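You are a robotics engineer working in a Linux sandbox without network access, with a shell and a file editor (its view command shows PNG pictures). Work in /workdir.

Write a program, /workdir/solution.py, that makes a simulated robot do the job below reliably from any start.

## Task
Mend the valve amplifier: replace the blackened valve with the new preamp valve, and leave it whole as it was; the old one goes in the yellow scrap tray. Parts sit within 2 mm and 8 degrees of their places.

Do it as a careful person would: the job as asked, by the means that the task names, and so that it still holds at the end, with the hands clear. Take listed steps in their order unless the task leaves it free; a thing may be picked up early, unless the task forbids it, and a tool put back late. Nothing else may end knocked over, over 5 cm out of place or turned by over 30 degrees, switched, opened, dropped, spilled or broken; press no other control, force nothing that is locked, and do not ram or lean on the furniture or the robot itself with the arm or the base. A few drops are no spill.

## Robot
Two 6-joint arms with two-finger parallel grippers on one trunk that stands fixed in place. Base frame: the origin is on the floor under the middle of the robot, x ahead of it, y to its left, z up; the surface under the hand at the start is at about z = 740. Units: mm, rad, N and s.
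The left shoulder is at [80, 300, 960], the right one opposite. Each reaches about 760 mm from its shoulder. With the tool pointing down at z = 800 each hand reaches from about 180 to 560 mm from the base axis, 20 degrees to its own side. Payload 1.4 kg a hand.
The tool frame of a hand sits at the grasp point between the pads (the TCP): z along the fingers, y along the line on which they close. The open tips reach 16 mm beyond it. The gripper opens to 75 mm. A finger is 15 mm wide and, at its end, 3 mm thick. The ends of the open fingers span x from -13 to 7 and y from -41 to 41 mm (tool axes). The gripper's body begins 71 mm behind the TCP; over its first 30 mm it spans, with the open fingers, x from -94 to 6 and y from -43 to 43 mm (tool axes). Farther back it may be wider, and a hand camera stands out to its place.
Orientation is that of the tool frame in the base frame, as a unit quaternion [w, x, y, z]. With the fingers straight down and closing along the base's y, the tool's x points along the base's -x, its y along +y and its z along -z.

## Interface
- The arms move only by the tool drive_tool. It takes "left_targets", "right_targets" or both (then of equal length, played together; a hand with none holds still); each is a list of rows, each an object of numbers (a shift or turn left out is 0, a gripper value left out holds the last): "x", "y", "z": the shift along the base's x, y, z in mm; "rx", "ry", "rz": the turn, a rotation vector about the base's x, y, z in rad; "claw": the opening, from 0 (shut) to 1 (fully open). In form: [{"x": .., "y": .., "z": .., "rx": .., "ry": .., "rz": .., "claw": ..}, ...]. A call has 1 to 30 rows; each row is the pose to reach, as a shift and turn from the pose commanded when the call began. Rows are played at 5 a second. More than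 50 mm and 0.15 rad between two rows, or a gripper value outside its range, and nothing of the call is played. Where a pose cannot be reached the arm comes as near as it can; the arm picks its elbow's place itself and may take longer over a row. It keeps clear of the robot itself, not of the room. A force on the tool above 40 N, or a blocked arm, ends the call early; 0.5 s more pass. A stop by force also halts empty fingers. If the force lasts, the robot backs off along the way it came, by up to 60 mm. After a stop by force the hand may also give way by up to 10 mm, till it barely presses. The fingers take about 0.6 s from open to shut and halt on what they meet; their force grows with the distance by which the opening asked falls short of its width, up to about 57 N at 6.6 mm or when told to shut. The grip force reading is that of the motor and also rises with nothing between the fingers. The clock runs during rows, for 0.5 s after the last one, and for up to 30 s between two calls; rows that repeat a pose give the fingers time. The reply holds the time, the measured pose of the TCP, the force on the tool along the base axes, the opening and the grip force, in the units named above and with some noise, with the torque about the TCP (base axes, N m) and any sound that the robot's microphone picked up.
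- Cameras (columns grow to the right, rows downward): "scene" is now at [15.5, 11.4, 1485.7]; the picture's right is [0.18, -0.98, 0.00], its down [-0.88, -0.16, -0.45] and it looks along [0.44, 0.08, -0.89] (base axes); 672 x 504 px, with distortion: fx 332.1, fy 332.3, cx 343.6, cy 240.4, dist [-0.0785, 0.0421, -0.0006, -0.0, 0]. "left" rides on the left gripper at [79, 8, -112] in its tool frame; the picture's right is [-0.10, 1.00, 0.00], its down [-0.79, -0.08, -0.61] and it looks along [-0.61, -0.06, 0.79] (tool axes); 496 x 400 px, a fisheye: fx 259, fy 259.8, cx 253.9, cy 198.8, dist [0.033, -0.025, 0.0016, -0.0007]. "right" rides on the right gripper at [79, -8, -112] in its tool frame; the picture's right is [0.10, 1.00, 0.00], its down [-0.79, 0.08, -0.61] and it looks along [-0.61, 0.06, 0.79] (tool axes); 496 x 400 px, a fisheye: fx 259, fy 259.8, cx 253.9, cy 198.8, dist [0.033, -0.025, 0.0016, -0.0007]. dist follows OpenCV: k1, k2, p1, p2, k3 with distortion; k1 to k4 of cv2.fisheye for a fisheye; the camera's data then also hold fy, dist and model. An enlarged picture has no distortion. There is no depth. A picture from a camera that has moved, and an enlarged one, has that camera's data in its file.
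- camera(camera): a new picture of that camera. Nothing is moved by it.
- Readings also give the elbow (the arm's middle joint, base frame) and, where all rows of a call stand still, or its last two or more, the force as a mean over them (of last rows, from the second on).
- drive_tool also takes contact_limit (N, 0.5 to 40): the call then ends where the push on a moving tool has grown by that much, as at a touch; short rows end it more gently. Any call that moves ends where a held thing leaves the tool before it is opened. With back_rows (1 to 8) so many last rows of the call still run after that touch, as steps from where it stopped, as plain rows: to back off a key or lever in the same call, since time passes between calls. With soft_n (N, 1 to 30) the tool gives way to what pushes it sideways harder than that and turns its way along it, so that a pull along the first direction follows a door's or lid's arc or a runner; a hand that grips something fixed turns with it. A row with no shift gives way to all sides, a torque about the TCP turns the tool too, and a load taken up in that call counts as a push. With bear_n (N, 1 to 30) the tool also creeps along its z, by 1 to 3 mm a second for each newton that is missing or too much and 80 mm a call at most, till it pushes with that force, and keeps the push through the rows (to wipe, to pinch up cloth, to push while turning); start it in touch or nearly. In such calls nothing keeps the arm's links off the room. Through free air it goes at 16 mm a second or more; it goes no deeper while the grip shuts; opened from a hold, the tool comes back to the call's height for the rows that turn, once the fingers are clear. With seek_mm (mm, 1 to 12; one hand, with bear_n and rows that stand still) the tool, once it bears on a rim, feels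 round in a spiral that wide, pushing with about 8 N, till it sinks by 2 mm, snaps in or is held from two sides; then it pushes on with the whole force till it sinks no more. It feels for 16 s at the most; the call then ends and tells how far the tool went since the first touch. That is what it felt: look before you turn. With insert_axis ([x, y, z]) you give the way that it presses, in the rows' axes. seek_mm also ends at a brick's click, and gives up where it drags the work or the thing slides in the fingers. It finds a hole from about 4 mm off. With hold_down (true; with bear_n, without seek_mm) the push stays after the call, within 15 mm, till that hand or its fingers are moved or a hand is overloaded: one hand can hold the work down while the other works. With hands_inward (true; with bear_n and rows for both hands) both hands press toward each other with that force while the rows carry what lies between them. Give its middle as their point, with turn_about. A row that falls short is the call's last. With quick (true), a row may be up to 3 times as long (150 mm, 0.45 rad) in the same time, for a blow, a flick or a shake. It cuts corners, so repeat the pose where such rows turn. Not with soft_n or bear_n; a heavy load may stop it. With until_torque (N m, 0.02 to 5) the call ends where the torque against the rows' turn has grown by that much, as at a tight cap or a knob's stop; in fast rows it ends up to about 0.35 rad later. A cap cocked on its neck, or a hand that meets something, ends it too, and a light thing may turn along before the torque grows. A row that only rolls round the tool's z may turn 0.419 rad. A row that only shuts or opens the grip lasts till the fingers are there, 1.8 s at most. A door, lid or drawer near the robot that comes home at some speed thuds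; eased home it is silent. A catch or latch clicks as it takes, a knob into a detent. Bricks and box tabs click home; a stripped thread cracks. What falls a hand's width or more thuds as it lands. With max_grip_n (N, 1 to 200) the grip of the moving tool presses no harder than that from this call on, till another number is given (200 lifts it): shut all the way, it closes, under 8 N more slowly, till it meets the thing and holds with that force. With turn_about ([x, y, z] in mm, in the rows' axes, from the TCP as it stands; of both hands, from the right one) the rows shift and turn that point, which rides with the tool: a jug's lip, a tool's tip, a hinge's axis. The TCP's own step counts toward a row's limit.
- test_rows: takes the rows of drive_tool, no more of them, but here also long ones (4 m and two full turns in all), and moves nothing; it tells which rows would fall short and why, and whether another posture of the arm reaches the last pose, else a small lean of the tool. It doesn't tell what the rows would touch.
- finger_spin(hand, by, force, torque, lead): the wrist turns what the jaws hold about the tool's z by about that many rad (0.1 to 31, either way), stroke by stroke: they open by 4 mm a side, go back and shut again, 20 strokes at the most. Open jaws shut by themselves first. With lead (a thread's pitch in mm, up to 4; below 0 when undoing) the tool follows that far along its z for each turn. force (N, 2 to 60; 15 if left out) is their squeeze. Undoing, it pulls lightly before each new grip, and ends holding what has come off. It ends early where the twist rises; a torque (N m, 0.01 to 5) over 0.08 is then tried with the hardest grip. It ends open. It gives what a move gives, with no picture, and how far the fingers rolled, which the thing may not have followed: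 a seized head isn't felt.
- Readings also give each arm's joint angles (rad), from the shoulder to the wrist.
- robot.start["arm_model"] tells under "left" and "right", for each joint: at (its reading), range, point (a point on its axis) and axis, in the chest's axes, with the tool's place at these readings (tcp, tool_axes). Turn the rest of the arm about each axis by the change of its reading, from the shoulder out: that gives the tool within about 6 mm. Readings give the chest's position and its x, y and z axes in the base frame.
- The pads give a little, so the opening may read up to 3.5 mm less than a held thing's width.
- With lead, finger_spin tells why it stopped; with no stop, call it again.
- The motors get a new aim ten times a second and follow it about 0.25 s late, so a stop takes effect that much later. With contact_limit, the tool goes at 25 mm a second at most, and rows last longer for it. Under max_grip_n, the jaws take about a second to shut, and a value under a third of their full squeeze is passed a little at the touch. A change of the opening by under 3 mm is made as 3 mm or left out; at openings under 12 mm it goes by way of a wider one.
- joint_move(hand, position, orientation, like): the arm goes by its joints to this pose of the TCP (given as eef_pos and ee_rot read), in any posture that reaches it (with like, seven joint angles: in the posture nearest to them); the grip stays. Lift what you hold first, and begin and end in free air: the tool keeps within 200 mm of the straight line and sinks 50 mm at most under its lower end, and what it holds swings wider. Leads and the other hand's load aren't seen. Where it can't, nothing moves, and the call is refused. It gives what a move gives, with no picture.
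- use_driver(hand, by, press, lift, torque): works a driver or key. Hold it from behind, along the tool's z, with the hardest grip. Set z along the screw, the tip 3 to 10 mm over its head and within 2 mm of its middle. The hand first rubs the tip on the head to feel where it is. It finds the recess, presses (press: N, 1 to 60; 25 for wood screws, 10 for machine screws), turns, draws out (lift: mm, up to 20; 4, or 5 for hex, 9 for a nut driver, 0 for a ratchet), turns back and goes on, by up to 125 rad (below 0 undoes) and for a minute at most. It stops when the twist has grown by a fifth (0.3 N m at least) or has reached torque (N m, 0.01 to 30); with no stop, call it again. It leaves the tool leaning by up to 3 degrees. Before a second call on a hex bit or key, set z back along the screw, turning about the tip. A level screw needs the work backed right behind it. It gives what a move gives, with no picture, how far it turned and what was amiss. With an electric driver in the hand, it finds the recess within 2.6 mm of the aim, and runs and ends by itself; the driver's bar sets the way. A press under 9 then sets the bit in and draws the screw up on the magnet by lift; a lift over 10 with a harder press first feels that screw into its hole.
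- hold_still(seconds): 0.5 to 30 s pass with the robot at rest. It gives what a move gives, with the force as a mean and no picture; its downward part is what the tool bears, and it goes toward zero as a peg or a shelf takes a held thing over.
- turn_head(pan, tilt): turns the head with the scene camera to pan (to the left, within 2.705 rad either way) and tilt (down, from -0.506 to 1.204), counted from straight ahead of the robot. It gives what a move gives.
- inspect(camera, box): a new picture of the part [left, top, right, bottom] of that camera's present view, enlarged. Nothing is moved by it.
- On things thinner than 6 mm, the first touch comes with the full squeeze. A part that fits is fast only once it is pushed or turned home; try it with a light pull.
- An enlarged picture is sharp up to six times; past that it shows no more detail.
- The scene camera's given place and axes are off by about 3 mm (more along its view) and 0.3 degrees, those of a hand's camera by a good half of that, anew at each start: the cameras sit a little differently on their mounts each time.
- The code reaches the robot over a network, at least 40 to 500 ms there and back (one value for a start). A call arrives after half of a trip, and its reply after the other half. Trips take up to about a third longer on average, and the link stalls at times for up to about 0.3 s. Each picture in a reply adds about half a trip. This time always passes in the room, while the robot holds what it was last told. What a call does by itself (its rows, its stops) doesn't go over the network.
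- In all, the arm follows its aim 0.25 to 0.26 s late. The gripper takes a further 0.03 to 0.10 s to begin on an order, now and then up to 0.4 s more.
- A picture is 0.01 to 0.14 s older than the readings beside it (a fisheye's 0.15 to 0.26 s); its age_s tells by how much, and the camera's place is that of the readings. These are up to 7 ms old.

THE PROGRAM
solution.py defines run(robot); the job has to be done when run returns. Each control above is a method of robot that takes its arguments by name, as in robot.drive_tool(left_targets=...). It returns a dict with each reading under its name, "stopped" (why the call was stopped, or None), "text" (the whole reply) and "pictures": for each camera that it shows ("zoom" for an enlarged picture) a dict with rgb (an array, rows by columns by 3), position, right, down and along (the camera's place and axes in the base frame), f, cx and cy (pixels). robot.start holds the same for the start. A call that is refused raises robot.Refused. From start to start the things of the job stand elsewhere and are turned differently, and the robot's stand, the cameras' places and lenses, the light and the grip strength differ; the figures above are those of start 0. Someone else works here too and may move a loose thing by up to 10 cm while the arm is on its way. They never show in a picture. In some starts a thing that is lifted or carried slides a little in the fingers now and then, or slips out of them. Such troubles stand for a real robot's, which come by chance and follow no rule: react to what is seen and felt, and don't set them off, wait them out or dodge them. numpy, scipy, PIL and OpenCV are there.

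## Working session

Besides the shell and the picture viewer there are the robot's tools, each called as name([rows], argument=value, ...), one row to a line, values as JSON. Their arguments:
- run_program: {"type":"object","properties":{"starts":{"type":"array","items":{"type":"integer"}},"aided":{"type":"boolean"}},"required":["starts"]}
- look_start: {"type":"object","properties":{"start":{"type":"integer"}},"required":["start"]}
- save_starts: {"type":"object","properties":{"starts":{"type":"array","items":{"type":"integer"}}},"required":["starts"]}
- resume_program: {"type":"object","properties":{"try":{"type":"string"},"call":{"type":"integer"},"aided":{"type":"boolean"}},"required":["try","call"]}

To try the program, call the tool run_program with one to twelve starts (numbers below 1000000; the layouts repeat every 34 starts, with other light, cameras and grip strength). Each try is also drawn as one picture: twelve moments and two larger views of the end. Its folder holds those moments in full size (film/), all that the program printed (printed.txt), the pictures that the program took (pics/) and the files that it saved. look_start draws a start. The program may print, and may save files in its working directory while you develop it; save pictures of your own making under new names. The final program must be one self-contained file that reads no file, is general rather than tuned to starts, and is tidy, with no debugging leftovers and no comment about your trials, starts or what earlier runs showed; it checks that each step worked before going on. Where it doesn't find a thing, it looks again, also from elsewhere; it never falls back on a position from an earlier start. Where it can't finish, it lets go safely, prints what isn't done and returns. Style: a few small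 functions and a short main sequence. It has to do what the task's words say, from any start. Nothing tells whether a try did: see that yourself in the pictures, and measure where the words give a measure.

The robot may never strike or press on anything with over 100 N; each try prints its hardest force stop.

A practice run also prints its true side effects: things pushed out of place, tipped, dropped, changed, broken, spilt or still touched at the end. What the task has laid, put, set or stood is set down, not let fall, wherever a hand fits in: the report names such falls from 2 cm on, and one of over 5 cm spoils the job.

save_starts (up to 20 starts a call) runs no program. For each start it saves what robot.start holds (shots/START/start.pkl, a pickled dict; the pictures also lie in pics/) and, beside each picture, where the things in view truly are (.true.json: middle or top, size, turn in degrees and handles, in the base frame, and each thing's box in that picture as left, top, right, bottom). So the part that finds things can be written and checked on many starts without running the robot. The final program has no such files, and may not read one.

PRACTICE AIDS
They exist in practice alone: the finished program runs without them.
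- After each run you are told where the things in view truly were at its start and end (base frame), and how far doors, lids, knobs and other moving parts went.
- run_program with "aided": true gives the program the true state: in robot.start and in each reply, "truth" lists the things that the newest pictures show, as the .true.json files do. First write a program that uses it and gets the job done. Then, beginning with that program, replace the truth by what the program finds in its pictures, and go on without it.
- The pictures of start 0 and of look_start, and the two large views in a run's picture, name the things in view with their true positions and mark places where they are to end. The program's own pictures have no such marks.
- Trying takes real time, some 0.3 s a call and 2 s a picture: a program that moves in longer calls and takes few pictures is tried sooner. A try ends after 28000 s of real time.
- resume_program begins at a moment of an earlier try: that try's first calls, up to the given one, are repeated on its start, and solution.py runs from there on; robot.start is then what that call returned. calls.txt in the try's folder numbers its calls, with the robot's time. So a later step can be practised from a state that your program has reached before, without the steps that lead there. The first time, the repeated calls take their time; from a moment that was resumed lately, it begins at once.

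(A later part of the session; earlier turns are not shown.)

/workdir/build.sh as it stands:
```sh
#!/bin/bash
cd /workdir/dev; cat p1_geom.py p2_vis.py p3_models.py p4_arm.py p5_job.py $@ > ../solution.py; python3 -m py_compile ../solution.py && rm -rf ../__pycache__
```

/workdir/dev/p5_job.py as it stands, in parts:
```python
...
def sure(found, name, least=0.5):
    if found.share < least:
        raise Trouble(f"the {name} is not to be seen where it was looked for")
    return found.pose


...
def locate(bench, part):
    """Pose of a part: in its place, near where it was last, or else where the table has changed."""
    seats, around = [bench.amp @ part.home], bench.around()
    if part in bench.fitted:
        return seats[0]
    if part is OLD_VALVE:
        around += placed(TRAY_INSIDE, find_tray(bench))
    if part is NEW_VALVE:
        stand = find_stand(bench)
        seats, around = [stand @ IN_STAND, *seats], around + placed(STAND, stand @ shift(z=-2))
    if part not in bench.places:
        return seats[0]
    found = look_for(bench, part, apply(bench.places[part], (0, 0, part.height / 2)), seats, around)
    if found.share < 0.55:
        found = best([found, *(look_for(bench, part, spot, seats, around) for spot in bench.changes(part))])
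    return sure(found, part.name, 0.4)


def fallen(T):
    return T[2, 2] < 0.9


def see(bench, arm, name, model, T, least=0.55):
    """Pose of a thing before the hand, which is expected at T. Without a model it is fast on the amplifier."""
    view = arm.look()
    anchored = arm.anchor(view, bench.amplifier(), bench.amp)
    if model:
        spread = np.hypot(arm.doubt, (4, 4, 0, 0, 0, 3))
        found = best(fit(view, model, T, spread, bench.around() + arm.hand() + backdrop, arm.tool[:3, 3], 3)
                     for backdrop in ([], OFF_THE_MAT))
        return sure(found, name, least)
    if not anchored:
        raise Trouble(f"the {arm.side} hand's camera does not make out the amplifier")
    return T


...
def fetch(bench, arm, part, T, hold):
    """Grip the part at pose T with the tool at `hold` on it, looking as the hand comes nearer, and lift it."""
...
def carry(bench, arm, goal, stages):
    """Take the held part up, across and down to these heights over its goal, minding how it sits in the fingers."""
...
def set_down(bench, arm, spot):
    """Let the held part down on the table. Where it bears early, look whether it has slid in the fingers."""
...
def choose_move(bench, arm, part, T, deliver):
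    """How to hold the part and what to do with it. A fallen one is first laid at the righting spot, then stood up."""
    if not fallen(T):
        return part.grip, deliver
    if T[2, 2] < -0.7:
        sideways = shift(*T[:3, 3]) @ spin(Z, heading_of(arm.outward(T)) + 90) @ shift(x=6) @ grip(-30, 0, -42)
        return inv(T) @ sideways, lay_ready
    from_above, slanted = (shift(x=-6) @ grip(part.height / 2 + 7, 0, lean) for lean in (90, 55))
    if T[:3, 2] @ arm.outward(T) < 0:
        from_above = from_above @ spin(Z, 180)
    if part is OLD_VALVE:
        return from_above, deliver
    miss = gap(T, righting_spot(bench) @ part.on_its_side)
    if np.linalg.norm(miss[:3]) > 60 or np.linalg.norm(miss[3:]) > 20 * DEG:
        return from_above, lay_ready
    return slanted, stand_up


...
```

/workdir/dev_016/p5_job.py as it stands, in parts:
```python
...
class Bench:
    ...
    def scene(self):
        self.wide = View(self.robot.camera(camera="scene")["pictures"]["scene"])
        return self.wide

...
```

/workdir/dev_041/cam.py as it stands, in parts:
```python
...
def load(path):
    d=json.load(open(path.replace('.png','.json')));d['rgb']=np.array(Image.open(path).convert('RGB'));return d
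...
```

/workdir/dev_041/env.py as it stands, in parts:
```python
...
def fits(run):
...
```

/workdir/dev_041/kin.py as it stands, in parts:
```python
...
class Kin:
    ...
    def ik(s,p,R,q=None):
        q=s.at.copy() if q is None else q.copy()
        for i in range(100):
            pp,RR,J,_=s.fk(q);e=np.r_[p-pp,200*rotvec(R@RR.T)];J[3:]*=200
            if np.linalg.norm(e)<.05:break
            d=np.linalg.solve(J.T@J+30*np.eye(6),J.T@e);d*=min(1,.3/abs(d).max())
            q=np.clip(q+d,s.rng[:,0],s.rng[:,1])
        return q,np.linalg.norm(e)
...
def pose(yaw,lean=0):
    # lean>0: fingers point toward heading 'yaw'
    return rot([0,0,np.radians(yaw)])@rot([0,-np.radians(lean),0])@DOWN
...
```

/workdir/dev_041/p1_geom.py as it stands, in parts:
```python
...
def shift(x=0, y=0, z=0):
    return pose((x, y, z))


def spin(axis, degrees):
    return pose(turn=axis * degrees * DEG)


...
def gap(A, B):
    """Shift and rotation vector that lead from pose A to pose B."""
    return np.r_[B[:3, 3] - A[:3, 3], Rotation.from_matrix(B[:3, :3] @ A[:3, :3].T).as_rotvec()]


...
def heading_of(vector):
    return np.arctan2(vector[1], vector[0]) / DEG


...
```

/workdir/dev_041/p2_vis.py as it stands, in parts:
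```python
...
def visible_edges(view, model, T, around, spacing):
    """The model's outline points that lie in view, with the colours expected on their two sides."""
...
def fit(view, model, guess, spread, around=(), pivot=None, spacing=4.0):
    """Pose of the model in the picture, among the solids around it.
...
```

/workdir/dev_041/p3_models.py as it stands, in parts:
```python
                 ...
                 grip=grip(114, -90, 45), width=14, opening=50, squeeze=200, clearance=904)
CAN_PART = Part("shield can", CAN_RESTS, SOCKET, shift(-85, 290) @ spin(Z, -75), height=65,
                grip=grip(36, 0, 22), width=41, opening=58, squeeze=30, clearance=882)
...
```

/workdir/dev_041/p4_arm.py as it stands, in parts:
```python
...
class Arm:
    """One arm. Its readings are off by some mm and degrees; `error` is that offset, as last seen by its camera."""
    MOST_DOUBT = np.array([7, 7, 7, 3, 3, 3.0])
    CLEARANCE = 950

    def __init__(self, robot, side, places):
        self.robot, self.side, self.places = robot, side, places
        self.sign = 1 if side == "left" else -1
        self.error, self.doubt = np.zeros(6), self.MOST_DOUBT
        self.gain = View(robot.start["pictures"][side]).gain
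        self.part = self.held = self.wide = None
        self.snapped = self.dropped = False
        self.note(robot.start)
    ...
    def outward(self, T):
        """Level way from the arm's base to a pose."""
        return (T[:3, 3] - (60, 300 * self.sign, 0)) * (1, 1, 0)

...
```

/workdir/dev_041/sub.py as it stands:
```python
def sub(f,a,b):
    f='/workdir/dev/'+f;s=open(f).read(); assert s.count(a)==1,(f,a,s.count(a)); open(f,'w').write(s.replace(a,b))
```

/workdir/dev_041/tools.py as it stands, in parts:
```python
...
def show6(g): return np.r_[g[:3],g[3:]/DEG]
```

```bash
cd /workdir && python3 - <<'E'
import sys; sys.path.insert(0,'dev')
from kin import *
st=pickle.load(open('shots/0/start.pkl','rb'));L=Kin(st,'left')
print(L.rng)
def ok(p,R):
    q,e=L.ik(np.array(p,float),R); m=np.minimum(q-L.rng[:,0],L.rng[:,1]-q)
    return f'{m.min():.2f}j{m.argmin()}' if e<.5 else f'  --j{m.argmin()}'
for h,l in((-75,22),(-60,22),(-45,22)):
  for z in (776,950):
    print('heading',h,'lean',l,'z',z,' x=',list(range(220,560,40)))
    for y in range(160,600,60):
        print(y,*[ok((x,y,z),pose(h,l)) for x in range(220,560,40)])
E
python3 - <<'E'
import glob,json,numpy as np
for d in sorted(glob.glob('/workdir/shots/*'),key=lambda s:int(s.split('/')[-1]))[:20]:
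    t=json.load(open(glob.glob(d+'/pics/*scene.true.json')[0]))
    t=t if isinstance(t,list) else t.get('things',t)
    g={x['name']:x for x in t if 'centre' in x}
    if 'valve stand' in g and 'valve cage' in g: print(d.split('/')[-1],g['valve cage']['centre'][:2],np.array(g['valve stand']['centre'][:2])-g['valve cage']['centre'][:2],g['valve stand']['yaw']+90,end=' | ')
E
```

```text
[[-2.58309  3.01942]
 [-1.53589  2.05949]
 [ 0.03491  3.05433]
 [-1.53589  1.53589]
 [ 0.03491  3.10669]
 [-2.05949  2.05949]]
heading -75 lean 22 z 776  x= [220, 260, 300, 340, 380, 420, 460, 500, 540]
160 0.31j2 0.45j2 0.60j2 0.76j2 0.94j2 1.11j5 1.02j3 0.90j3 0.76j3
220 0.22j2 0.38j2 0.53j2 0.70j2 0.88j2 0.95j5 0.93j5 0.88j3 0.74j3
280 0.22j2 0.37j2 0.53j2 0.70j2 0.77j5 0.77j5 0.77j5 0.77j5 0.70j3
340 0.31j2 0.44j2 0.50j5 0.54j5 0.57j5 0.59j5 0.61j5 0.62j5 0.62j3
400 0.06j5 0.17j5 0.26j5 0.32j5 0.38j5 0.42j5 0.45j5 0.48j5 0.50j5
460   --j5   --j5 0.07j5 0.15j5 0.21j5 0.26j5 0.31j5 0.35j5 0.34j3
520   --j5   --j5   --j5 0.00j5 0.07j5 0.13j5 0.18j5 0.23j5   --j3
580   --j5   --j5   --j5   --j5   --j5 0.02j5 0.07j5   --j3   --j3
heading -75 lean 22 z 950  x= [220, 260, 300, 340, 380, 420, 460, 500, 540]
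160 0.57j3 0.59j3 0.59j3 0.58j3 0.54j3 0.49j3 0.41j3 0.30j3 0.07j3
220 0.44j3 0.48j3 0.51j3 0.51j3 0.49j3 0.45j3 0.38j3 0.28j3 0.09j3
280 0.30j3 0.37j3 0.41j3 0.43j3 0.42j3 0.38j3 0.32j3 0.23j3 0.04j3
340 0.19j3 0.27j3 0.32j3 0.34j3 0.33j3 0.30j3 0.24j3 0.14j3   --j3
400 0.06j5 0.17j5 0.24j3 0.25j3 0.24j3 0.21j3 0.14j3 0.03j3   --j3
460   --j5   --j5 0.07j5 0.15j5 0.14j3 0.10j3 0.01j3   --j3   --j3
520   --j5   --j5   --j5 0.00j5 0.02j3   --j3   --j3   --j2   --j3
580   --j3   --j3   --j3   --j3   --j3   --j3   --j3   --j2   --j3
heading -60 lean 22 z 776  x= [220, 260, 300, 340, 380, 420, 460, 500, 540]
160 0.29j2 0.42j2 0.56j2 0.72j2 0.89j2 1.07j2 1.13j3 1.02j3 0.88j3
220 0.19j2 0.33j2 0.49j2 0.65j2 0.83j2 1.02j2 1.11j3 1.01j3 0.88j3
280 0.18j2 0.32j2 0.48j2 0.65j2 0.82j2 1.01j2 1.05j5 0.96j3 0.84j3
340 0.26j2 0.39j2 0.54j2 0.70j2 0.85j5 0.87j5 0.89j5 0.89j3 0.77j3
400 0.33j5 0.45j5 0.54j5 0.61j5 0.66j5 0.70j5 0.73j5 0.76j5 0.67j3
460 0.11j5 0.24j5 0.34j5 0.42j5 0.49j5 0.54j5 0.59j5 0.63j5 0.52j3
520   --j5 0.09j5 0.19j5 0.27j5 0.35j5 0.41j5 0.46j5 0.50j3 0.29j3
580   --j5   --j5 0.07j5 0.15j5 0.23j5 0.29j5 0.35j5 0.22j3   --j3
heading -60 lean 22 z 950  x= [220, 260, 300, 340, 380, 420, 460, 500, 540]
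160 0.61j3 0.64j3 0.66j3 0.65j3 0.63j3 0.59j3 0.52j3 0.42j3 0.25j3
220 0.50j3 0.56j3 0.59j3 0.60j3 0.59j3 0.55j3 0.50j3 0.41j3 0.26j3
280 0.38j3 0.46j3 0.50j3 0.53j3 0.52j3 0.50j3 0.45j3 0.36j3 0.22j3
340 0.28j3 0.36j3 0.42j3 0.45j3 0.45j3 0.42j3 0.38j3 0.29j3 0.14j3
400 0.22j3 0.29j3 0.34j3 0.36j3 0.36j3 0.34j3 0.28j3 0.19j3   --j3
460 0.11j5 0.23j3 0.26j3 0.27j3 0.27j3 0.23j3 0.16j3 0.03j3   --j3
520   --j5 0.09j5 0.18j3 0.17j3 0.15j3 0.10j3   --j3   --j3   --j3
580   --j5   --j5 0.07j3 0.04j3   --j3   --j3   --j3   --j3   --j3
heading -45 lean 22 z 776  x= [220, 260, 300, 340, 380, 420, 460, 500, 540]
160 0.28j2 0.40j2 0.54j2 0.70j2 0.86j2 1.04j2 1.21j3 1.10j3 0.98j3
220 0.16j2 0.30j2 0.46j2 0.62j2 0.79j2 0.97j2 1.17j2 1.10j3 0.98j3
280 0.14j2 0.28j2 0.44j2 0.60j2 0.77j2 0.96j2 1.16j2 1.08j3 0.96j3
340 0.21j2 0.34j2 0.49j2 0.65j2 0.82j2 1.00j2 1.11j3 1.02j3 0.90j3
400 0.35j2 0.47j2 0.60j2 0.75j2 0.91j2 0.98j5 1.02j5 0.93j3 0.81j3
460 0.39j5 0.52j5 0.62j5 0.71j5 0.77j5 0.83j5 0.87j5 0.81j3 0.69j3
520 0.24j5 0.36j5 0.46j5 0.55j5 0.63j5 0.69j5 0.74j5 0.66j3 0.50j3
580 0.14j5 0.25j5 0.34j5 0.43j5 0.51j5 0.57j5 0.59j3 0.44j3   --j3
heading -45 lean 22 z 950  x= [220, 260, 300, 340, 380, 420, 460, 500, 540]
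160 0.63j3 0.68j3 0.70j3 0.70j3 0.69j3 0.65j3 0.59j3 0.50j3 0.36j3
220 0.54j3 0.61j3 0.65j3 0.67j3 0.66j3 0.63j3 0.58j3 0.50j3 0.38j3
280 0.44j3 0.53j3 0.58j3 0.61j3 0.61j3 0.59j3 0.55j3 0.47j3 0.35j3
340 0.36j3 0.45j3 0.51j3 0.54j3 0.55j3 0.53j3 0.49j3 0.42j3 0.29j3
400 0.30j3 0.39j3 0.44j3 0.47j3 0.48j3 0.46j3 0.41j3 0.33j3 0.17j3
460 0.27j3 0.33j3 0.37j3 0.39j3 0.39j3 0.36j3 0.31j3 0.20j3   --j3
520 0.23j3 0.27j3 0.29j3 0.30j3 0.28j3 0.24j3 0.16j3   --j3   --j3
580 0.14j5 0.18j3 0.19j3 0.17j3 0.14j3 0.06j3   --j3   --j3   --j3
0 [427.0, 30.0] [ 56. 239.] 0.0 | 1 [377.0, 80.0] [ 53. 247.] 3.0 | 2 [477.0, 30.0] [ 51. 246.] -4.0 | 3 [377.0, 30.0] [ 53. 230.] 0.0 | 4 [477.0, 80.0] [ 52. 239.] 4.0 | 5 [427.0, 80.0] [ 50. 229.] 33.0 | 6 [377.0, -20.0] [ 46. 234.] 5.0 | 7 [427.0, 80.0] [ 53. 230.] 0.0 | 8 [377.0, 30.0] [ 48. 246.] -6.0 | 9 [427.0, -20.0] [ 53. 230.] 0.0 | 10 [427.0, 30.0] [ 47. 258.] 6.0 | 11 [477.0, 80.0] [ 47. 229.] 4.0 | 12 [377.0, 30.0] [ 46. 239.] 3.0 | 13 [377.0, 80.0] [ 53. 230.] 0.0 | 14 [427.0, 30.0] [ 50. 249.] 3.0 | 15 [377.0, 130.0] [ 46. 249.] -12.0 | 16 [377.0, 80.0] [ 48. 238.] 2.0 | 17 [427.0, 30.0] [ 51. 273.] -1.0 | 18 [377.0, 30.0] [ 55. 267.] -7.0 | 19 [427.0, 80.0] [ 47. 236.] 8.0 | 
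```

```bash
cd /workdir && cat dev/env.py | head -60; ls runs/042_start186 | head -5
```

```text
for f in ('p1_geom','p2_vis','p3_models','tools','bundle'): exec(open(f'/workdir/dev/{f}.py').read())
def fits(run):
    out={}
    with open(f'/workdir/runs/{run}/fits.pkl','rb') as f:
        while True:
            try: n,w,d,model,guess,spread,pivot,around,spacing,r=pickle.load(f)
            except EOFError: return out
            v=View.__new__(View);v.__dict__.update(d)
            v.rgb=cv2.imread(f'/workdir/runs/{run}/view{v.tag}.png')[...,::-1].astype(np.float32)/.75
            out[n]=dict(where=w,view=v,model=[Solid(*s) for s in model],guess=guess,spread=spread,pivot=pivot,around=[] if isinstance(around,str) else [Solid(*s) for s in around],spacing=spacing,fit=Fit(*r))
calls.txt
film
film.png
fits.pkl
pics
```

```bash
cd /workdir && sed -n 1,60p dev/tools.py | head -50; python3 - <<'E'
exec(open('dev/env.py').read())
F=fits('042_start186'); G=fits('042_start182')
import inspect
ims=[]
for f in (F[102],G[87]):
    im=np.clip(f['view'].rgb*.9,0,255).astype(np.uint8).copy()
    im=cv2.resize(im,None,fx=1.5,fy=1.5)
    for T,c in ((f['guess'],(0,0,255)),(f['fit'].pose,(255,255,0))):
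        e=visible_edges(f['view'],f['model'],T,f['around'],4)
        for p in e.pixels: cv2.circle(im,tuple(int(v) for v in (p+.5)*1.5),0,c,1)
    ims.append(im)
cv2.imwrite('pics/a042.png',np.hstack(ims)[...,::-1])
E
```

```text
import json,pickle,sys,os,glob
from PIL import Image
np.set_printoptions(precision=2,suppress=True,linewidth=170)
def load(path):
    if not path.startswith('/'): path='/workdir/runs/'+path
    d=json.load(open(path.replace('.png','.json')));d['rgb']=np.array(Image.open(path).convert('RGB'));return d
def draw(view,model,T,k=2,around=(),spacing=4.,crop=None,im=None):
    if im is None: im=cv2.resize((255*np.clip(view.rgb/255,0,1)**.75).astype(np.uint8),None,fx=k,fy=k,interpolation=cv2.INTER_CUBIC)
    e=visible_edges(view,model,T,around,spacing)
    if len(e.points):
        f,w=nearest_edges(view,e,2)
        for p,a,b in zip(e.pixels,f,w):
            cv2.circle(im,tuple(np.rint(((p+.5)*k-.5)*16).astype(int)),int(8*k+4),(0,255,0) if b>.2 and abs(a)<1.2 else (255,255,0) if b>.2 else (255,0,255),-1,cv2.LINE_AA,4)
    if crop:
        lo=np.maximum(e.pixels.min(0)-crop,0)*k;hi=(e.pixels.max(0)+crop)*k;im=im[int(lo[1]):int(hi[1]),int(lo[0]):int(hi[0])]
    return im
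def sheet(ims,cols,w,out='/workdir/pics/a.png',asp=.78,labels=None):
    h=int(w*asp);W=Image.new('RGB',(cols*w,-(-len(ims)//cols)*h))
    for i,im in enumerate(ims):
        im=Image.fromarray(im);k=min(w/im.width,h/im.height);im=np.array(im.resize((int(im.width*k),int(im.height*k)),Image.LANCZOS))
        if labels: cv2.putText(im,str(labels[i]),(3,14),0,.5,(0,255,255))
        W.paste(Image.fromarray(im),((i%cols)*w,(i//cols)*h))
    W.save(out)
def show6(g): return np.r_[g[:3],g[3:]/DEG]
```

View /workdir/pics/a042.png

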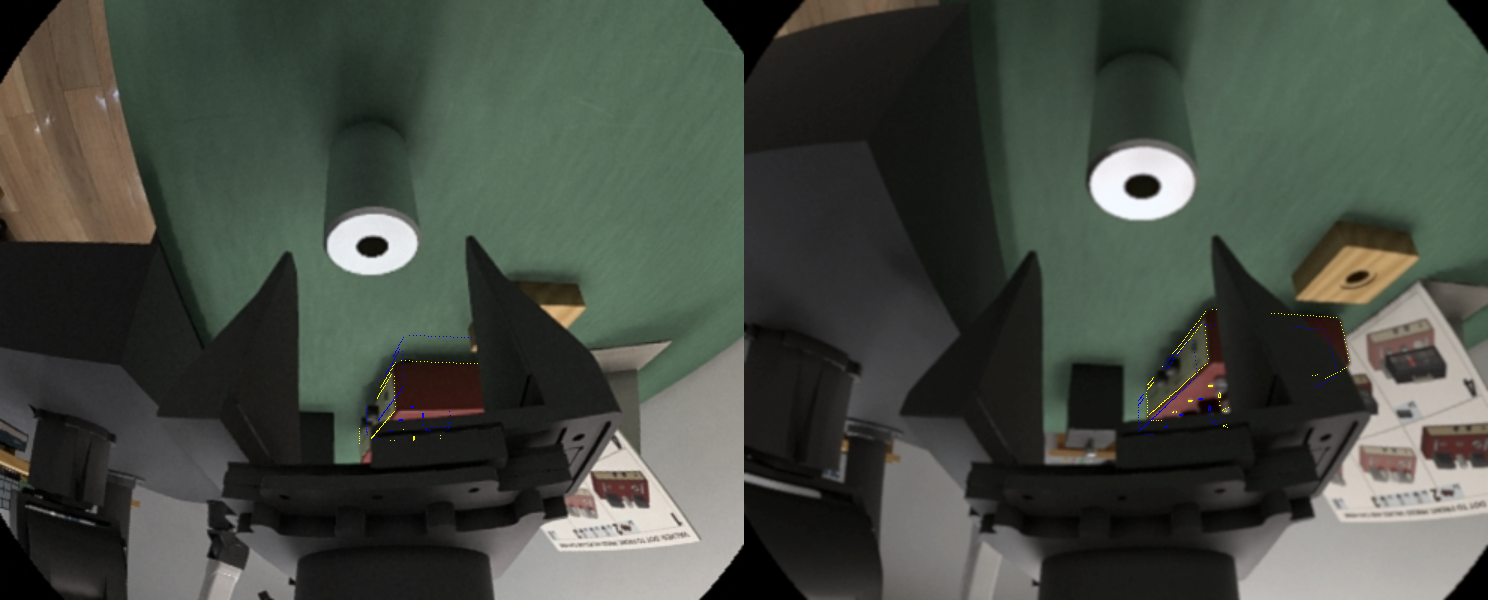

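```bash
cd /workdir && python3 - <<'E'
exec(open('dev/env.py').read())
F=fits('042_start186'); f=F[103]
for k in (1,1.5,2,2.5,3):
    r=fit(f['view'],f['model'],f['guess'],np.array(f['spread'])*k,f['around'],f['pivot'],f['spacing'])
    print(k,show6(gap(f['guess'],r.pose)),r.share,r.count)
print(f['spread'], f['view'].eye, F[102]['view'].eye, F[102]['spread'])
E
grep -n "anchor<see<fetch" runs/041_start171/printed.txt | tail -5 | cut -c1-200;  grep -n "best<see<fetch" runs/041_start171/printed.txt | tail -5 | cut -c1-200
```

```text
1 [-0.6   5.64 -6.05  0.86  0.23 -0.07] 0.4402292393136277 41
1.5 [-0.66 -0.62 -9.94 -0.5   0.96  0.11] 0.9160401613661936 56
2 [ -0.8   -4.45 -11.81  -1.82   1.43   0.24] 0.9584202968373844 57
2.5 [ -0.87  -5.91 -12.44  -2.4    1.61   0.3 ] 0.9586201566239704 57
3 [ -0.91  -6.62 -12.72  -2.7    1.7    0.33] 0.9587353678019149 57
[4.52 4.52 2.1  0.9  0.9  3.13] [248.48 576.91 892.86] [243.56 565.72 908.63] [7. 7. 7. 3. 3. 3.]
305:   fit88 anchor<see<fetch pose [378.5  82.6 802.5   0.    0.    0.2] d [0. 0. 0. 0. 0. 0.] share 0.00 n 0
306:   fit89 anchor<see<fetch pose [378.5  82.6 802.5   0.    0.    0.2] d [0. 0. 0. 0. 0. 0.] share 0.00 n 0
311:   fit91 anchor<see<fetch pose [369.5  76.  797.2  -1.6   1.1   0.5] d [-9.  -6.6 -5.3 -1.6  1.1  0.2] share 0.85 n 28
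312:   fit92 anchor<see<fetch pose [365.8  78.7 798.9  -2.    0.4   1.3] d [-12.8  -3.9  -3.6  -2.    0.4   1. ] share 0.85 n 27
313:   fit93 anchor<see<fetch pose [363.7  81.1 800.7  -2.3   0.3   1.4] d [-14.8  -1.5  -1.8  -2.3   0.3   1.2] share 0.85 n 27
224:   fit64 best<see<fetch pose [292.7 363.4 740.5  -0.    0.  -74.7] d [-0. -0.  0. -0.  0.  0.] share 0.00 n 0
235:   fit69 best<see<fetch pose [339.2 427.9 739.1  -0.1   0.2 -74.7] d [ 0.   3.5 -2.2  0.1  0.2  0. ] share 0.96 n 60
239:   fit71 best<see<fetch pose [338.9 429.8 738.4  -0.   -0.4 -74.8] d [-0.3  1.8 -0.7 -0.3 -0.4 -0. ] share 0.96 n 57
307:   fit90 best<see<fetch pose [230.8 -98.7 746.6  -1.4   2.2  -0.3] d [-17.9  -4.8   8.8   0.1   4.3   0.2] share 0.81 n 167
314:   fit94 best<see<fetch pose [231.3 -96.2 744.7  -1.    1.5  -0.2] d [ 0.4  2.5 -1.9  0.4 -0.7  0.1] share 0.96 n 194
```

```bash
cd /workdir && python3 - <<'E'
exec(open('dev/sub.py').read())
sub('p5_job.py','''    return sure(found, part.name, 0.4)
''','''    bench.places[part] = sure(found, part.name, 0.4)
    return bench.places[part]
''')
sub('p3_models.py','shift(-85, 290) @ spin(Z, -75)','shift(-55, 305) @ spin(Z, -75)')
sub('p5_job.py','''        spread = np.hypot(arm.doubt, (4, 4, 0, 0, 0, 3))
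''','''        spread = np.hypot(arm.doubt, (4, 4, 0, 0, 0, 3)) * (1 + bench.setbacks / 3)
''')
sub('p5_job.py','''    if not fallen(T):
        return part.grip, deliver
''','''    if not fallen(T):
        wrist = heading_of(arm.outward(T)) - heading_of(T[:3, 0])
        return spin(Z, max(0, wrist - arm.MOST_ROLL)) @ part.grip, deliver
''')
sub('p4_arm.py','''    CLEARANCE = 950
''','''    MOST_ROLL = 108
    CLEARANCE = 950
''')
E
cat > dev/t_moved.py <<'E'

# ---- practice only: the can is moved behind the program's back while another step is in work
_complete2 = complete
WAYS = [(-85, 30), (-50, 85), (0, 100), (70, 70), (-60, -80), (-5, -100)]
def complete(bench, part, deliver, is_done):
    ok = _complete2(bench, part, deliver, is_done)
    if part is CAN_PART and deliver is put_aside and ok:
        believed, arm = bench.places[part], bench.left
        T = locate(bench, part)
        fetch(bench, arm, part, T, part.grip)
        key = (round((bench.amp[0, 3] - 377) / 50), round((bench.amp[1, 3] + 20) / 50))
        k = {(0, 0): 4, (0, 1): 0, (0, 2): 1, (0, 3): 2, (1, 0): 5, (1, 1): 1, (1, 2): 2, (2, 1): 5, (2, 2): 3}[key]
        spot = bench.table @ shift(*WAYS[k]) @ part.aside
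        spot = spot @ spin(Z, max(0, heading_of(arm.outward(spot)) + 75 - 108))
        carry(bench, arm, spot, (70, 24)); set_down(bench, arm, spot)
        bench.places[part] = believed
    return ok
E
./build.sh pz_debug.py t_moved.py; awk 'length>120' dev/p[1-5]*.py
```

```text
(no output)
```

run_program(starts=[210,188,186,185,213,187,189,206,208], aided=true)

```text
start 210: the program ran to its end; ended at 567 s after 317 calls; force stops 0; side effects: none; picture: runs/045_start210/film.png
truly, at the start (base frame, mm): valve cage middle [377.0, -20.0, 861.0], turned -90.0 degrees; preamp valve middle [423.0, 214.0, 784.0], turned -85.0 degrees; power valve middle [377.0, -20.0, 833.0], turned -90.0 degrees; rectifier valve middle [377.0, -90.0, 829.0], turned -90.0 degrees; shield can middle [377.0, 50.0, 835.0], turned -90.0 degrees; yellow scrap tray top [440.0, -287.0, 744.0], turned -97.0 degrees; yellow scrap tray middle [440.0, -287.0, 755.0], turned -97.0 degrees; valve stand middle [423.0, 214.0, 752.0], turned -85.0 degrees; valve amplifier middle [400.0, -20.0, 800.0], turned -90.0 degrees; leaflet middle [648.0, -113.0, 873.0], turned -98.0 degrees
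truly, at the end (base frame, mm): valve cage middle [377.0, -21.0, 861.0], turned -90.0 degrees; power valve middle [377.0, -20.0, 833.0], turned -90.0 degrees; rectifier valve middle [377.0, -90.0, 829.0], turned -90.0 degrees; shield can middle [377.0, 50.0, 835.0], turned -90.0 degrees; blackened valve middle [445.0, -285.0, 760.0], turned -79.0 degrees; yellow scrap tray top [440.0, -287.0, 744.0], turned -97.0 degrees; yellow scrap tray middle [440.0, -287.0, 755.0], turned -97.0 degrees; valve stand middle [423.0, 214.0, 752.0], turned -86.0 degrees

start 188: the program crashed; ended at 151 s after 96 calls; force stops 0; side effects: none; picture: runs/045_start188/film.png
truly, at the start (base frame, mm): valve cage middle [377.0, 30.0, 861.0], turned -90.0 degrees; preamp valve middle [432.0, 297.0, 784.0], turned -97.0 degrees; power valve middle [377.0, 30.0, 833.0], turned -90.0 degrees; shield can middle [377.0, 100.0, 835.0], turned -90.0 degrees; yellow scrap tray top [440.0, -240.0, 744.0], turned -90.0 degrees; valve stand middle [432.0, 297.0, 752.0], turned -97.0 degrees; yellow scrap tray middle [440.0, -240.0, 755.0], turned -90.0 degrees; valve amplifier middle [400.0, 30.0, 800.0], turned -90.0 degrees; leaflet middle [674.0, 50.0, 873.0], turned -109.0 degrees
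truly, at the end (base frame, mm): valve cage middle [245.0, -139.0, 799.0], turned -90.0 degrees; preamp valve middle [432.0, 297.0, 784.0], turned -97.0 degrees; power valve middle [377.0, 30.0, 833.0], turned -90.0 degrees; rectifier valve middle [377.0, -40.0, 829.0], turned -90.0 degrees; shield can middle [324.0, 334.0, 773.0], turned -167.0 degrees; blackened valve middle [377.0, 100.0, 824.0], turned -90.0 degrees; yellow scrap tray top [440.0, -240.0, 744.0], turned -90.0 degrees; valve stand middle [432.0, 297.0, 752.0], turned -97.0 degrees; valve amplifier middle [400.0, 30.0, 800.0], turned -90.0 degrees; yellow scrap tray middle [440.0, -240.0, 755.0], turned -90.0 degrees; leaflet middle [674.0, 50.0, 873.0], turned -109.0 degrees
6 130.8 l move<let_go<set_down<put_aside tool [328.2 335.8 841.6] cmd [ 0.  0. 60. -0.  0.  0.] short [-0.9 -0.3  0.2 -0.   0.   0. ] F [ 0.7  0.7 -2.3] w 58.2 0.0
--- survey step1 after call 86
#87 133.6 l move<rise<travel<park<survey tool [327.4 335.7 948. ] cmd [  0.    0.  108.4  -0.    0.    0. ] short [ 0.8  0.1  2.   0.  -0.2 -0.1] F [ 0.7  0.5 -2.2] w 58.2 0.1
#88 137.4 l move<travel<park<survey<survey tool [ 267.3  417.4 1002.3] cmd [-57.4  84.3  52.    1.7   2.   75.6] short [ 2.7  2.6 -2.3  0.5 -0.2  0.8] F [-0.3 -0.4 -1.8] w 58.2 0.0
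      truth shield [324, 334, 773] -77 0
   fit28 survey<survey pose [378.   31.5 803.    0.    0.   -0.1] d [-0.  0.  0.  0.  0. -0.] share 0.82 n 405
   fit29 best<look_for<locate pose [326.2 336.1 741.2   0.    0.  -75.2] d [ 2.1 -0.5  0.3  0.   0.  -0. ] share 0.77 n 74
   fit30 best<look_for<locate pose [326.3 336.2 741.1   0.    0.  -75.2] d [ 0.1  0.1  0.1  0.   0.  -0. ] share 0.78 n 75
#94 148.8 l move<travel<fetch tool [327.6 340.7 950.3] cmd [ 58.9 -81.3 -52.3  -1.7  -1.8 -74.3] short [-1.4 -4.6 -0.3 -0.8 -0.1 -1.7] F [-2.  -0.8 -1.5] w 68.0 0.1
#95 151.2 l move<travel<fetch tool [324.7 335.8 837.8] cmd [  -1.4   -4.6 -113.2   -0.6    0.3   -1.7] short [ 1.5  0.3 -0.7  0.  -0.4 -0.2] F [-0.2  0.5  1.2] w 68.0 0.0
   fit31 anchor<see<fetch pose [385.   27.2 808.6  -3.1  -0.1   1.1] d [ 6.9 -4.2  5.7 -3.1 -0.1  1.2] share 0.57 n 92
   fit32 best<see<fetch pose [328.4 330.9 746.4  -0.7  -1.  -75.2] d [ 2.1 -5.2  5.3 -1.1 -0.3 -0. ] share 0.35 n 37
Traceback (most recent call last):
  File "solution.py", line 1134, in run
    _run(robot)
    ~~~~^^^^^^^
  File "solution.py", line 1021, in run
    if not complete(bench, part, deliver, is_done):
           ~~~~~~~~^^^^^^^^^^^^^^^^^^^^^^^^^^^^^^^
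  File "solution.py", line 1146, in complete
    fetch(bench, arm, part, T, part.grip)
    ~~~~~^^^^^^^^^^^^^^^^^^^^^^^^^^^^^^^^
  File "solution.py", line 766, in fetch
    T = see(bench, arm, part.name, model, T, 0.25 if fallen(T) else 0.55)
  File "solution.py", line 704, in see
    return sure(found, name, least)
  File "solution.py", line 620, in sure
    raise Trouble(f"the {name} is not to be seen where it was looked for")
<run_path>.Trouble: the shield can is not to be seen where it was looked for

start 186: the program ran to its end; ended at 571 s after 310 calls; force stops 0; side effects: none; picture: runs/045_start186/film.png
truly, at the start (base frame, mm): valve cage middle [377.0, 80.0, 861.0], turned -90.0 degrees; preamp valve middle [425.0, 318.0, 784.0], turned -88.0 degrees; power valve middle [377.0, 80.0, 833.0], turned -90.0 degrees; rectifier valve middle [377.0, 10.0, 829.0], turned -90.0 degrees; shield can middle [377.0, 150.0, 835.0], turned -90.0 degrees; yellow scrap tray top [436.0, -211.0, 744.0], turned -87.0 degrees; valve stand middle [425.0, 318.0, 752.0], turned -88.0 degrees; yellow scrap tray middle [436.0, -211.0, 755.0], turned -87.0 degrees; valve amplifier middle [400.0, 80.0, 800.0], turned -90.0 degrees; leaflet middle [648.0, 39.0, 873.0], turned -80.0 degrees
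truly, at the end (base frame, mm): valve cage middle [377.0, 79.0, 861.0], turned -90.0 degrees; power valve middle [377.0, 80.0, 833.0], turned -90.0 degrees; rectifier valve middle [377.0, 10.0, 829.0], turned -90.0 degrees; shield can middle [377.0, 150.0, 835.0], turned -85.0 degrees; blackened valve middle [442.0, -212.0, 760.0], turned -81.0 degrees; yellow scrap tray top [436.0, -211.0, 744.0], turned -87.0 degrees; valve stand middle [425.0, 318.0, 752.0], turned -88.0 degrees; yellow scrap tray middle [436.0, -211.0, 755.0], turned -87.0 degrees; valve amplifier middle [400.0, 80.0, 800.0], turned -90.0 degrees

start 185: the program ran to its end; ended at 476 s after 314 calls; force stops 0; side effects: none; picture: runs/045_start185/film.png
truly, at the start (base frame, mm): valve cage middle [377.0, 130.0, 861.0], turned -90.0 degrees; preamp valve middle [423.0, 379.0, 784.0], turned -102.0 degrees; power valve middle [377.0, 130.0, 833.0], turned -90.0 degrees; rectifier valve middle [377.0, 60.0, 829.0], turned -90.0 degrees; shield can middle [377.0, 200.0, 835.0], turned -90.0 degrees; yellow scrap tray top [467.0, -150.0, 744.0], turned -115.0 degrees; valve stand middle [423.0, 379.0, 752.0], turned -102.0 degrees; valve amplifier middle [400.0, 130.0, 800.0], turned -90.0 degrees; yellow scrap tray middle [467.0, -150.0, 755.0], turned -115.0 degrees; leaflet middle [674.0, 203.0, 873.0], turned -84.0 degrees
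truly, at the end (base frame, mm): valve cage middle [377.0, 130.0, 861.0], turned -90.0 degrees; power valve middle [377.0, 130.0, 833.0], turned -90.0 degrees; rectifier valve middle [377.0, 60.0, 829.0], turned -90.0 degrees; shield can middle [377.0, 200.0, 835.0], turned -82.0 degrees; blackened valve middle [470.0, -146.0, 760.0], turned -80.0 degrees; yellow scrap tray top [467.0, -150.0, 744.0], turned -115.0 degrees; valve stand middle [423.0, 379.0, 752.0], turned -102.0 degrees; valve amplifier middle [400.0, 130.0, 800.0], turned -90.0 degrees; yellow scrap tray middle [467.0, -150.0, 755.0], turned -115.0 degrees

start 213: the program crashed; ended at 165 s after 99 calls; force stops 0; side effects: none; picture: runs/045_start213/film.png
truly, at the start (base frame, mm): valve cage middle [427.0, -20.0, 861.0], turned -90.0 degrees; preamp valve middle [480.0, 210.0, 784.0], turned -90.0 degrees; power valve middle [427.0, -20.0, 833.0], turned -90.0 degrees; rectifier valve middle [427.0, -90.0, 829.0], turned -90.0 degrees; shield can middle [427.0, 50.0, 835.0], turned -90.0 degrees; yellow scrap tray top [484.0, -270.0, 744.0], turned -75.0 degrees; yellow scrap tray middle [484.0, -270.0, 755.0], turned -75.0 degrees; valve stand middle [480.0, 210.0, 752.0], turned -90.0 degrees; valve amplifier middle [450.0, -20.0, 800.0], turned -90.0 degrees; leaflet middle [736.0, -40.0, 873.0], turned -78.0 degrees
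truly, at the end (base frame, mm): valve cage middle [295.0, -190.0, 799.0], turned -90.0 degrees; preamp valve middle [480.0, 210.0, 784.0], turned -90.0 degrees; power valve middle [427.0, -20.0, 833.0], turned -90.0 degrees; rectifier valve middle [427.0, -90.0, 829.0], turned -90.0 degrees; shield can middle [319.0, 262.0, 773.0], turned -166.0 degrees; blackened valve middle [427.0, 50.0, 824.0], turned -90.0 degrees; yellow scrap tray top [484.0, -270.0, 744.0], turned -75.0 degrees; valve stand middle [480.0, 210.0, 752.0], turned -90.0 degrees; valve amplifier middle [450.0, -20.0, 800.0], turned -90.0 degrees; yellow scrap tray middle [484.0, -270.0, 755.0], turned -75.0 degrees
tool [370.5 282.7 828.9] cmd [ 0.  0. 60.  0. -0. -0.] short [-0.1  1.3  0.9  0.1 -0.   0.2] F [-0.3 -0.3 -2.2] w 58.1 0.1
--- survey step1 after call 89
#90 146.2 l move<rise<travel<park<survey tool [370.  283.5 950.4] cmd [  0.    0.  121.1  -0.    0.   -0. ] short [ 0.5 -0.8 -0.4 -0.1  0.1 -0.1] F [ 0.1 -0.8 -1.6] w 58.1 0.1
#91 150.2 l move<travel<park<survey<survey tool [ 273.2  417.6 1001.2] cmd [-100.   136.5   49.6    4.7    1.3   74.1] short [-3.2  2.4 -1.2  0.3  0.1  1.3] F [-0.5  0.6 -1.2] w 58.1 0.0
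      truth shield [374, 283, 773] -75 0
   fit28 survey<survey pose [425.6 -22.  798.    0.    0.    0.1] d [ 0.  0. -0.  0.  0.  0.] share 0.83 n 424
   fit29 best<look_for<locate pose [372.8 281.2 735.5   0.    0.  -74.6] d [ 2.6  3.3 -0.5  0.   0.   0.3] share 0.98 n 85
   fit30 best<look_for<locate pose [373.  281.4 735.1   0.    0.  -74.6] d [ 0.2  0.2 -0.9  0.   0.   0.3] share 0.98 n 85
#97 162.3 l move<travel<fetch tool [370.  286.4 949.6] cmd [  99.9 -136.2  -51.2   -5.1   -1.   -73.1] short [ 3.1 -5.   0.4 -1.1 -0.3 -1.9] F [-2.6  0.4 -1.3] w 68.0 0.0
#98 164.7 l move<travel<fetch tool [372.2 279.7 831.8] cmd [   3.1   -5.  -118.5   -1.1    0.3   -1.9] short [ 0.9  1.7 -0.7 -0.1 -0.6  0.3] F [ 0.5 -0.4  2. ] w 68.0 0.1
      truth shield [319, 262, 773] -76 0
   fit31 anchor<see<fetch pose [427.1 -24.8 797.    0.2  -0.7   0.3] d [ 1.5 -2.8 -1.1  0.2 -0.7  0.2] share 0.55 n 100
   fit32 best<see<fetch pose [373.  281.4 735.1   0.    0.  -74.6] d [0. 0. 0. 0. 0. 0.] share 0.00 n 0
Traceback (most recent call last):
  File "solution.py", line 1134, in run
    _run(robot)
    ~~~~^^^^^^^
  File "solution.py", line 1021, in run
    if not complete(bench, part, deliver, is_done):
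           ~~~~~~~~^^^^^^^^^^^^^^^^^^^^^^^^^^^^^^^
  File "solution.py", line 1146, in complete
    fetch(bench, arm, part, T, part.grip)
    ~~~~~^^^^^^^^^^^^^^^^^^^^^^^^^^^^^^^^
  File "solution.py", line 766, in fetch
    T = see(bench, arm, part.name, model, T, 0.25 if fallen(T) else 0.55)
  File "solution.py", line 704, in see
    return sure(found, name, least)
  File "solution.py", line 620, in sure
    raise Trouble(f"the {name} is not to be seen where it was looked for")
<run_path>.Trouble: the shield can is not to be seen where it was looked for

start 187: the program ran to its end; ended at 533 s after 319 calls; force stops 0; side effects: none; picture: runs/045_start187/film.png
truly, at the start (base frame, mm): valve cage middle [427.0, 30.0, 861.0], turned -90.0 degrees; preamp valve middle [478.0, 303.0, 784.0], turned -91.0 degrees; power valve middle [427.0, 30.0, 833.0], turned -90.0 degrees; rectifier valve middle [427.0, -40.0, 829.0], turned -90.0 degrees; shield can middle [427.0, 100.0, 835.0], turned -90.0 degrees; yellow scrap tray top [513.0, -267.0, 744.0], turned -90.0 degrees; valve stand middle [478.0, 303.0, 752.0], turned -91.0 degrees; yellow scrap tray middle [513.0, -267.0, 755.0], turned -90.0 degrees; valve amplifier middle [450.0, 30.0, 800.0], turned -90.0 degrees; leaflet middle [724.0, -51.0, 873.0], turned -103.0 degrees
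truly, at the end (base frame, mm): valve cage middle [427.0, 30.0, 861.0], turned -90.0 degrees; power valve middle [427.0, 30.0, 833.0], turned -90.0 degrees; rectifier valve middle [427.0, -40.0, 829.0], turned -90.0 degrees; shield can middle [427.0, 100.0, 835.0], turned -91.0 degrees; blackened valve middle [518.0, -260.0, 760.0], turned -79.0 degrees; yellow scrap tray top [513.0, -267.0, 744.0], turned -90.0 degrees; valve stand middle [478.0, 303.0, 752.0], turned -91.0 degrees; yellow scrap tray middle [513.0, -267.0, 755.0], turned -90.0 degrees

start 189: the program ran to its end; ended at 492 s after 330 calls; force stops 0; side effects: none; picture: runs/045_start189/film.png
truly, at the start (base frame, mm): valve cage middle [427.0, 80.0, 861.0], turned -90.0 degrees; preamp valve middle [474.0, 316.0, 784.0], turned -82.0 degrees; power valve middle [427.0, 80.0, 833.0], turned -90.0 degrees; rectifier valve middle [427.0, 10.0, 829.0], turned -90.0 degrees; shield can middle [427.0, 150.0, 835.0], turned -90.0 degrees; yellow scrap tray top [536.0, -218.0, 744.0], turned -60.0 degrees; valve stand middle [474.0, 316.0, 752.0], turned -82.0 degrees; yellow scrap tray middle [536.0, -218.0, 755.0], turned -60.0 degrees; valve amplifier middle [450.0, 80.0, 800.0], turned -90.0 degrees; leaflet middle [694.0, 181.0, 873.0], turned -95.0 degrees
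truly, at the end (base frame, mm): valve cage middle [428.0, 79.0, 861.0], turned -90.0 degrees; power valve middle [427.0, 80.0, 833.0], turned -90.0 degrees; rectifier valve middle [427.0, 10.0, 829.0], turned -90.0 degrees; shield can middle [427.0, 150.0, 835.0], turned -89.0 degrees; blackened valve middle [544.0, -208.0, 760.0], turned -80.0 degrees; yellow scrap tray top [536.0, -218.0, 744.0], turned -60.0 degrees; valve stand middle [474.0, 317.0, 752.0], turned -82.0 degrees; yellow scrap tray middle [536.0, -218.0, 755.0], turned -60.0 degrees; valve amplifier middle [450.0, 80.0, 800.0], turned -90.0 degrees

start 206: the program ran to its end; ended at 650 s after 388 calls; force stops 0; side effects: none; picture: runs/045_start206/film.png
truly, at the start (base frame, mm): valve cage middle [477.0, 30.0, 861.0], turned -90.0 degrees; preamp valve middle [528.0, 276.0, 784.0], turned -94.0 degrees; power valve middle [477.0, 30.0, 833.0], turned -90.0 degrees; rectifier valve middle [477.0, -40.0, 829.0], turned -90.0 degrees; shield can middle [477.0, 100.0, 835.0], turned -90.0 degrees; yellow scrap tray top [561.0, -259.0, 744.0], turned -61.0 degrees; valve stand middle [528.0, 276.0, 752.0], turned -94.0 degrees; yellow scrap tray middle [561.0, -259.0, 755.0], turned -61.0 degrees; valve amplifier middle [500.0, 30.0, 800.0], turned -90.0 degrees; leaflet middle [782.0, 59.0, 873.0], turned -86.0 degrees
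truly, at the end (base frame, mm): valve cage middle [477.0, 29.0, 861.0], turned -90.0 degrees; power valve middle [477.0, 30.0, 833.0], turned -90.0 degrees; rectifier valve middle [477.0, -40.0, 829.0], turned -90.0 degrees; shield can middle [477.0, 100.0, 835.0], turned -89.0 degrees; blackened valve middle [564.0, -247.0, 759.0], turned -80.0 degrees; yellow scrap tray top [561.0, -259.0, 744.0], turned -61.0 degrees; valve stand middle [528.0, 276.0, 752.0], turned -94.0 degrees; yellow scrap tray middle [561.0, -259.0, 755.0], turned -61.0 degrees

start 208: the program ran to its end; ended at 525 s after 328 calls; force stops 0; side effects: none; picture: runs/045_start208/film.png
truly, at the start (base frame, mm): valve cage middle [477.0, 80.0, 861.0], turned -90.0 degrees; preamp valve middle [529.0, 319.0, 784.0], turned -86.0 degrees; power valve middle [477.0, 80.0, 833.0], turned -90.0 degrees; rectifier valve middle [477.0, 10.0, 829.0], turned -90.0 degrees; shield can middle [477.0, 150.0, 835.0], turned -90.0 degrees; yellow scrap tray top [540.0, -190.0, 744.0], turned -90.0 degrees; valve stand middle [529.0, 319.0, 752.0], turned -86.0 degrees; yellow scrap tray middle [540.0, -190.0, 755.0], turned -90.0 degrees; valve amplifier middle [500.0, 80.0, 800.0], turned -90.0 degrees; leaflet middle [759.0, -25.0, 873.0], turned -76.0 degrees
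truly, at the end (base frame, mm): valve cage middle [477.0, 80.0, 861.0], turned -90.0 degrees; power valve middle [477.0, 80.0, 833.0], turned -90.0 degrees; rectifier valve middle [477.0, 10.0, 829.0], turned -90.0 degrees; shield can middle [477.0, 150.0, 835.0], turned -90.0 degrees; blackened valve middle [541.0, -188.0, 760.0], turned -79.0 degrees; yellow scrap tray top [540.0, -190.0, 744.0], turned -90.0 degrees; valve stand middle [529.0, 319.0, 752.0], turned -86.0 degrees; yellow scrap tray middle [540.0, -190.0, 755.0], turned -90.0 degrees
```

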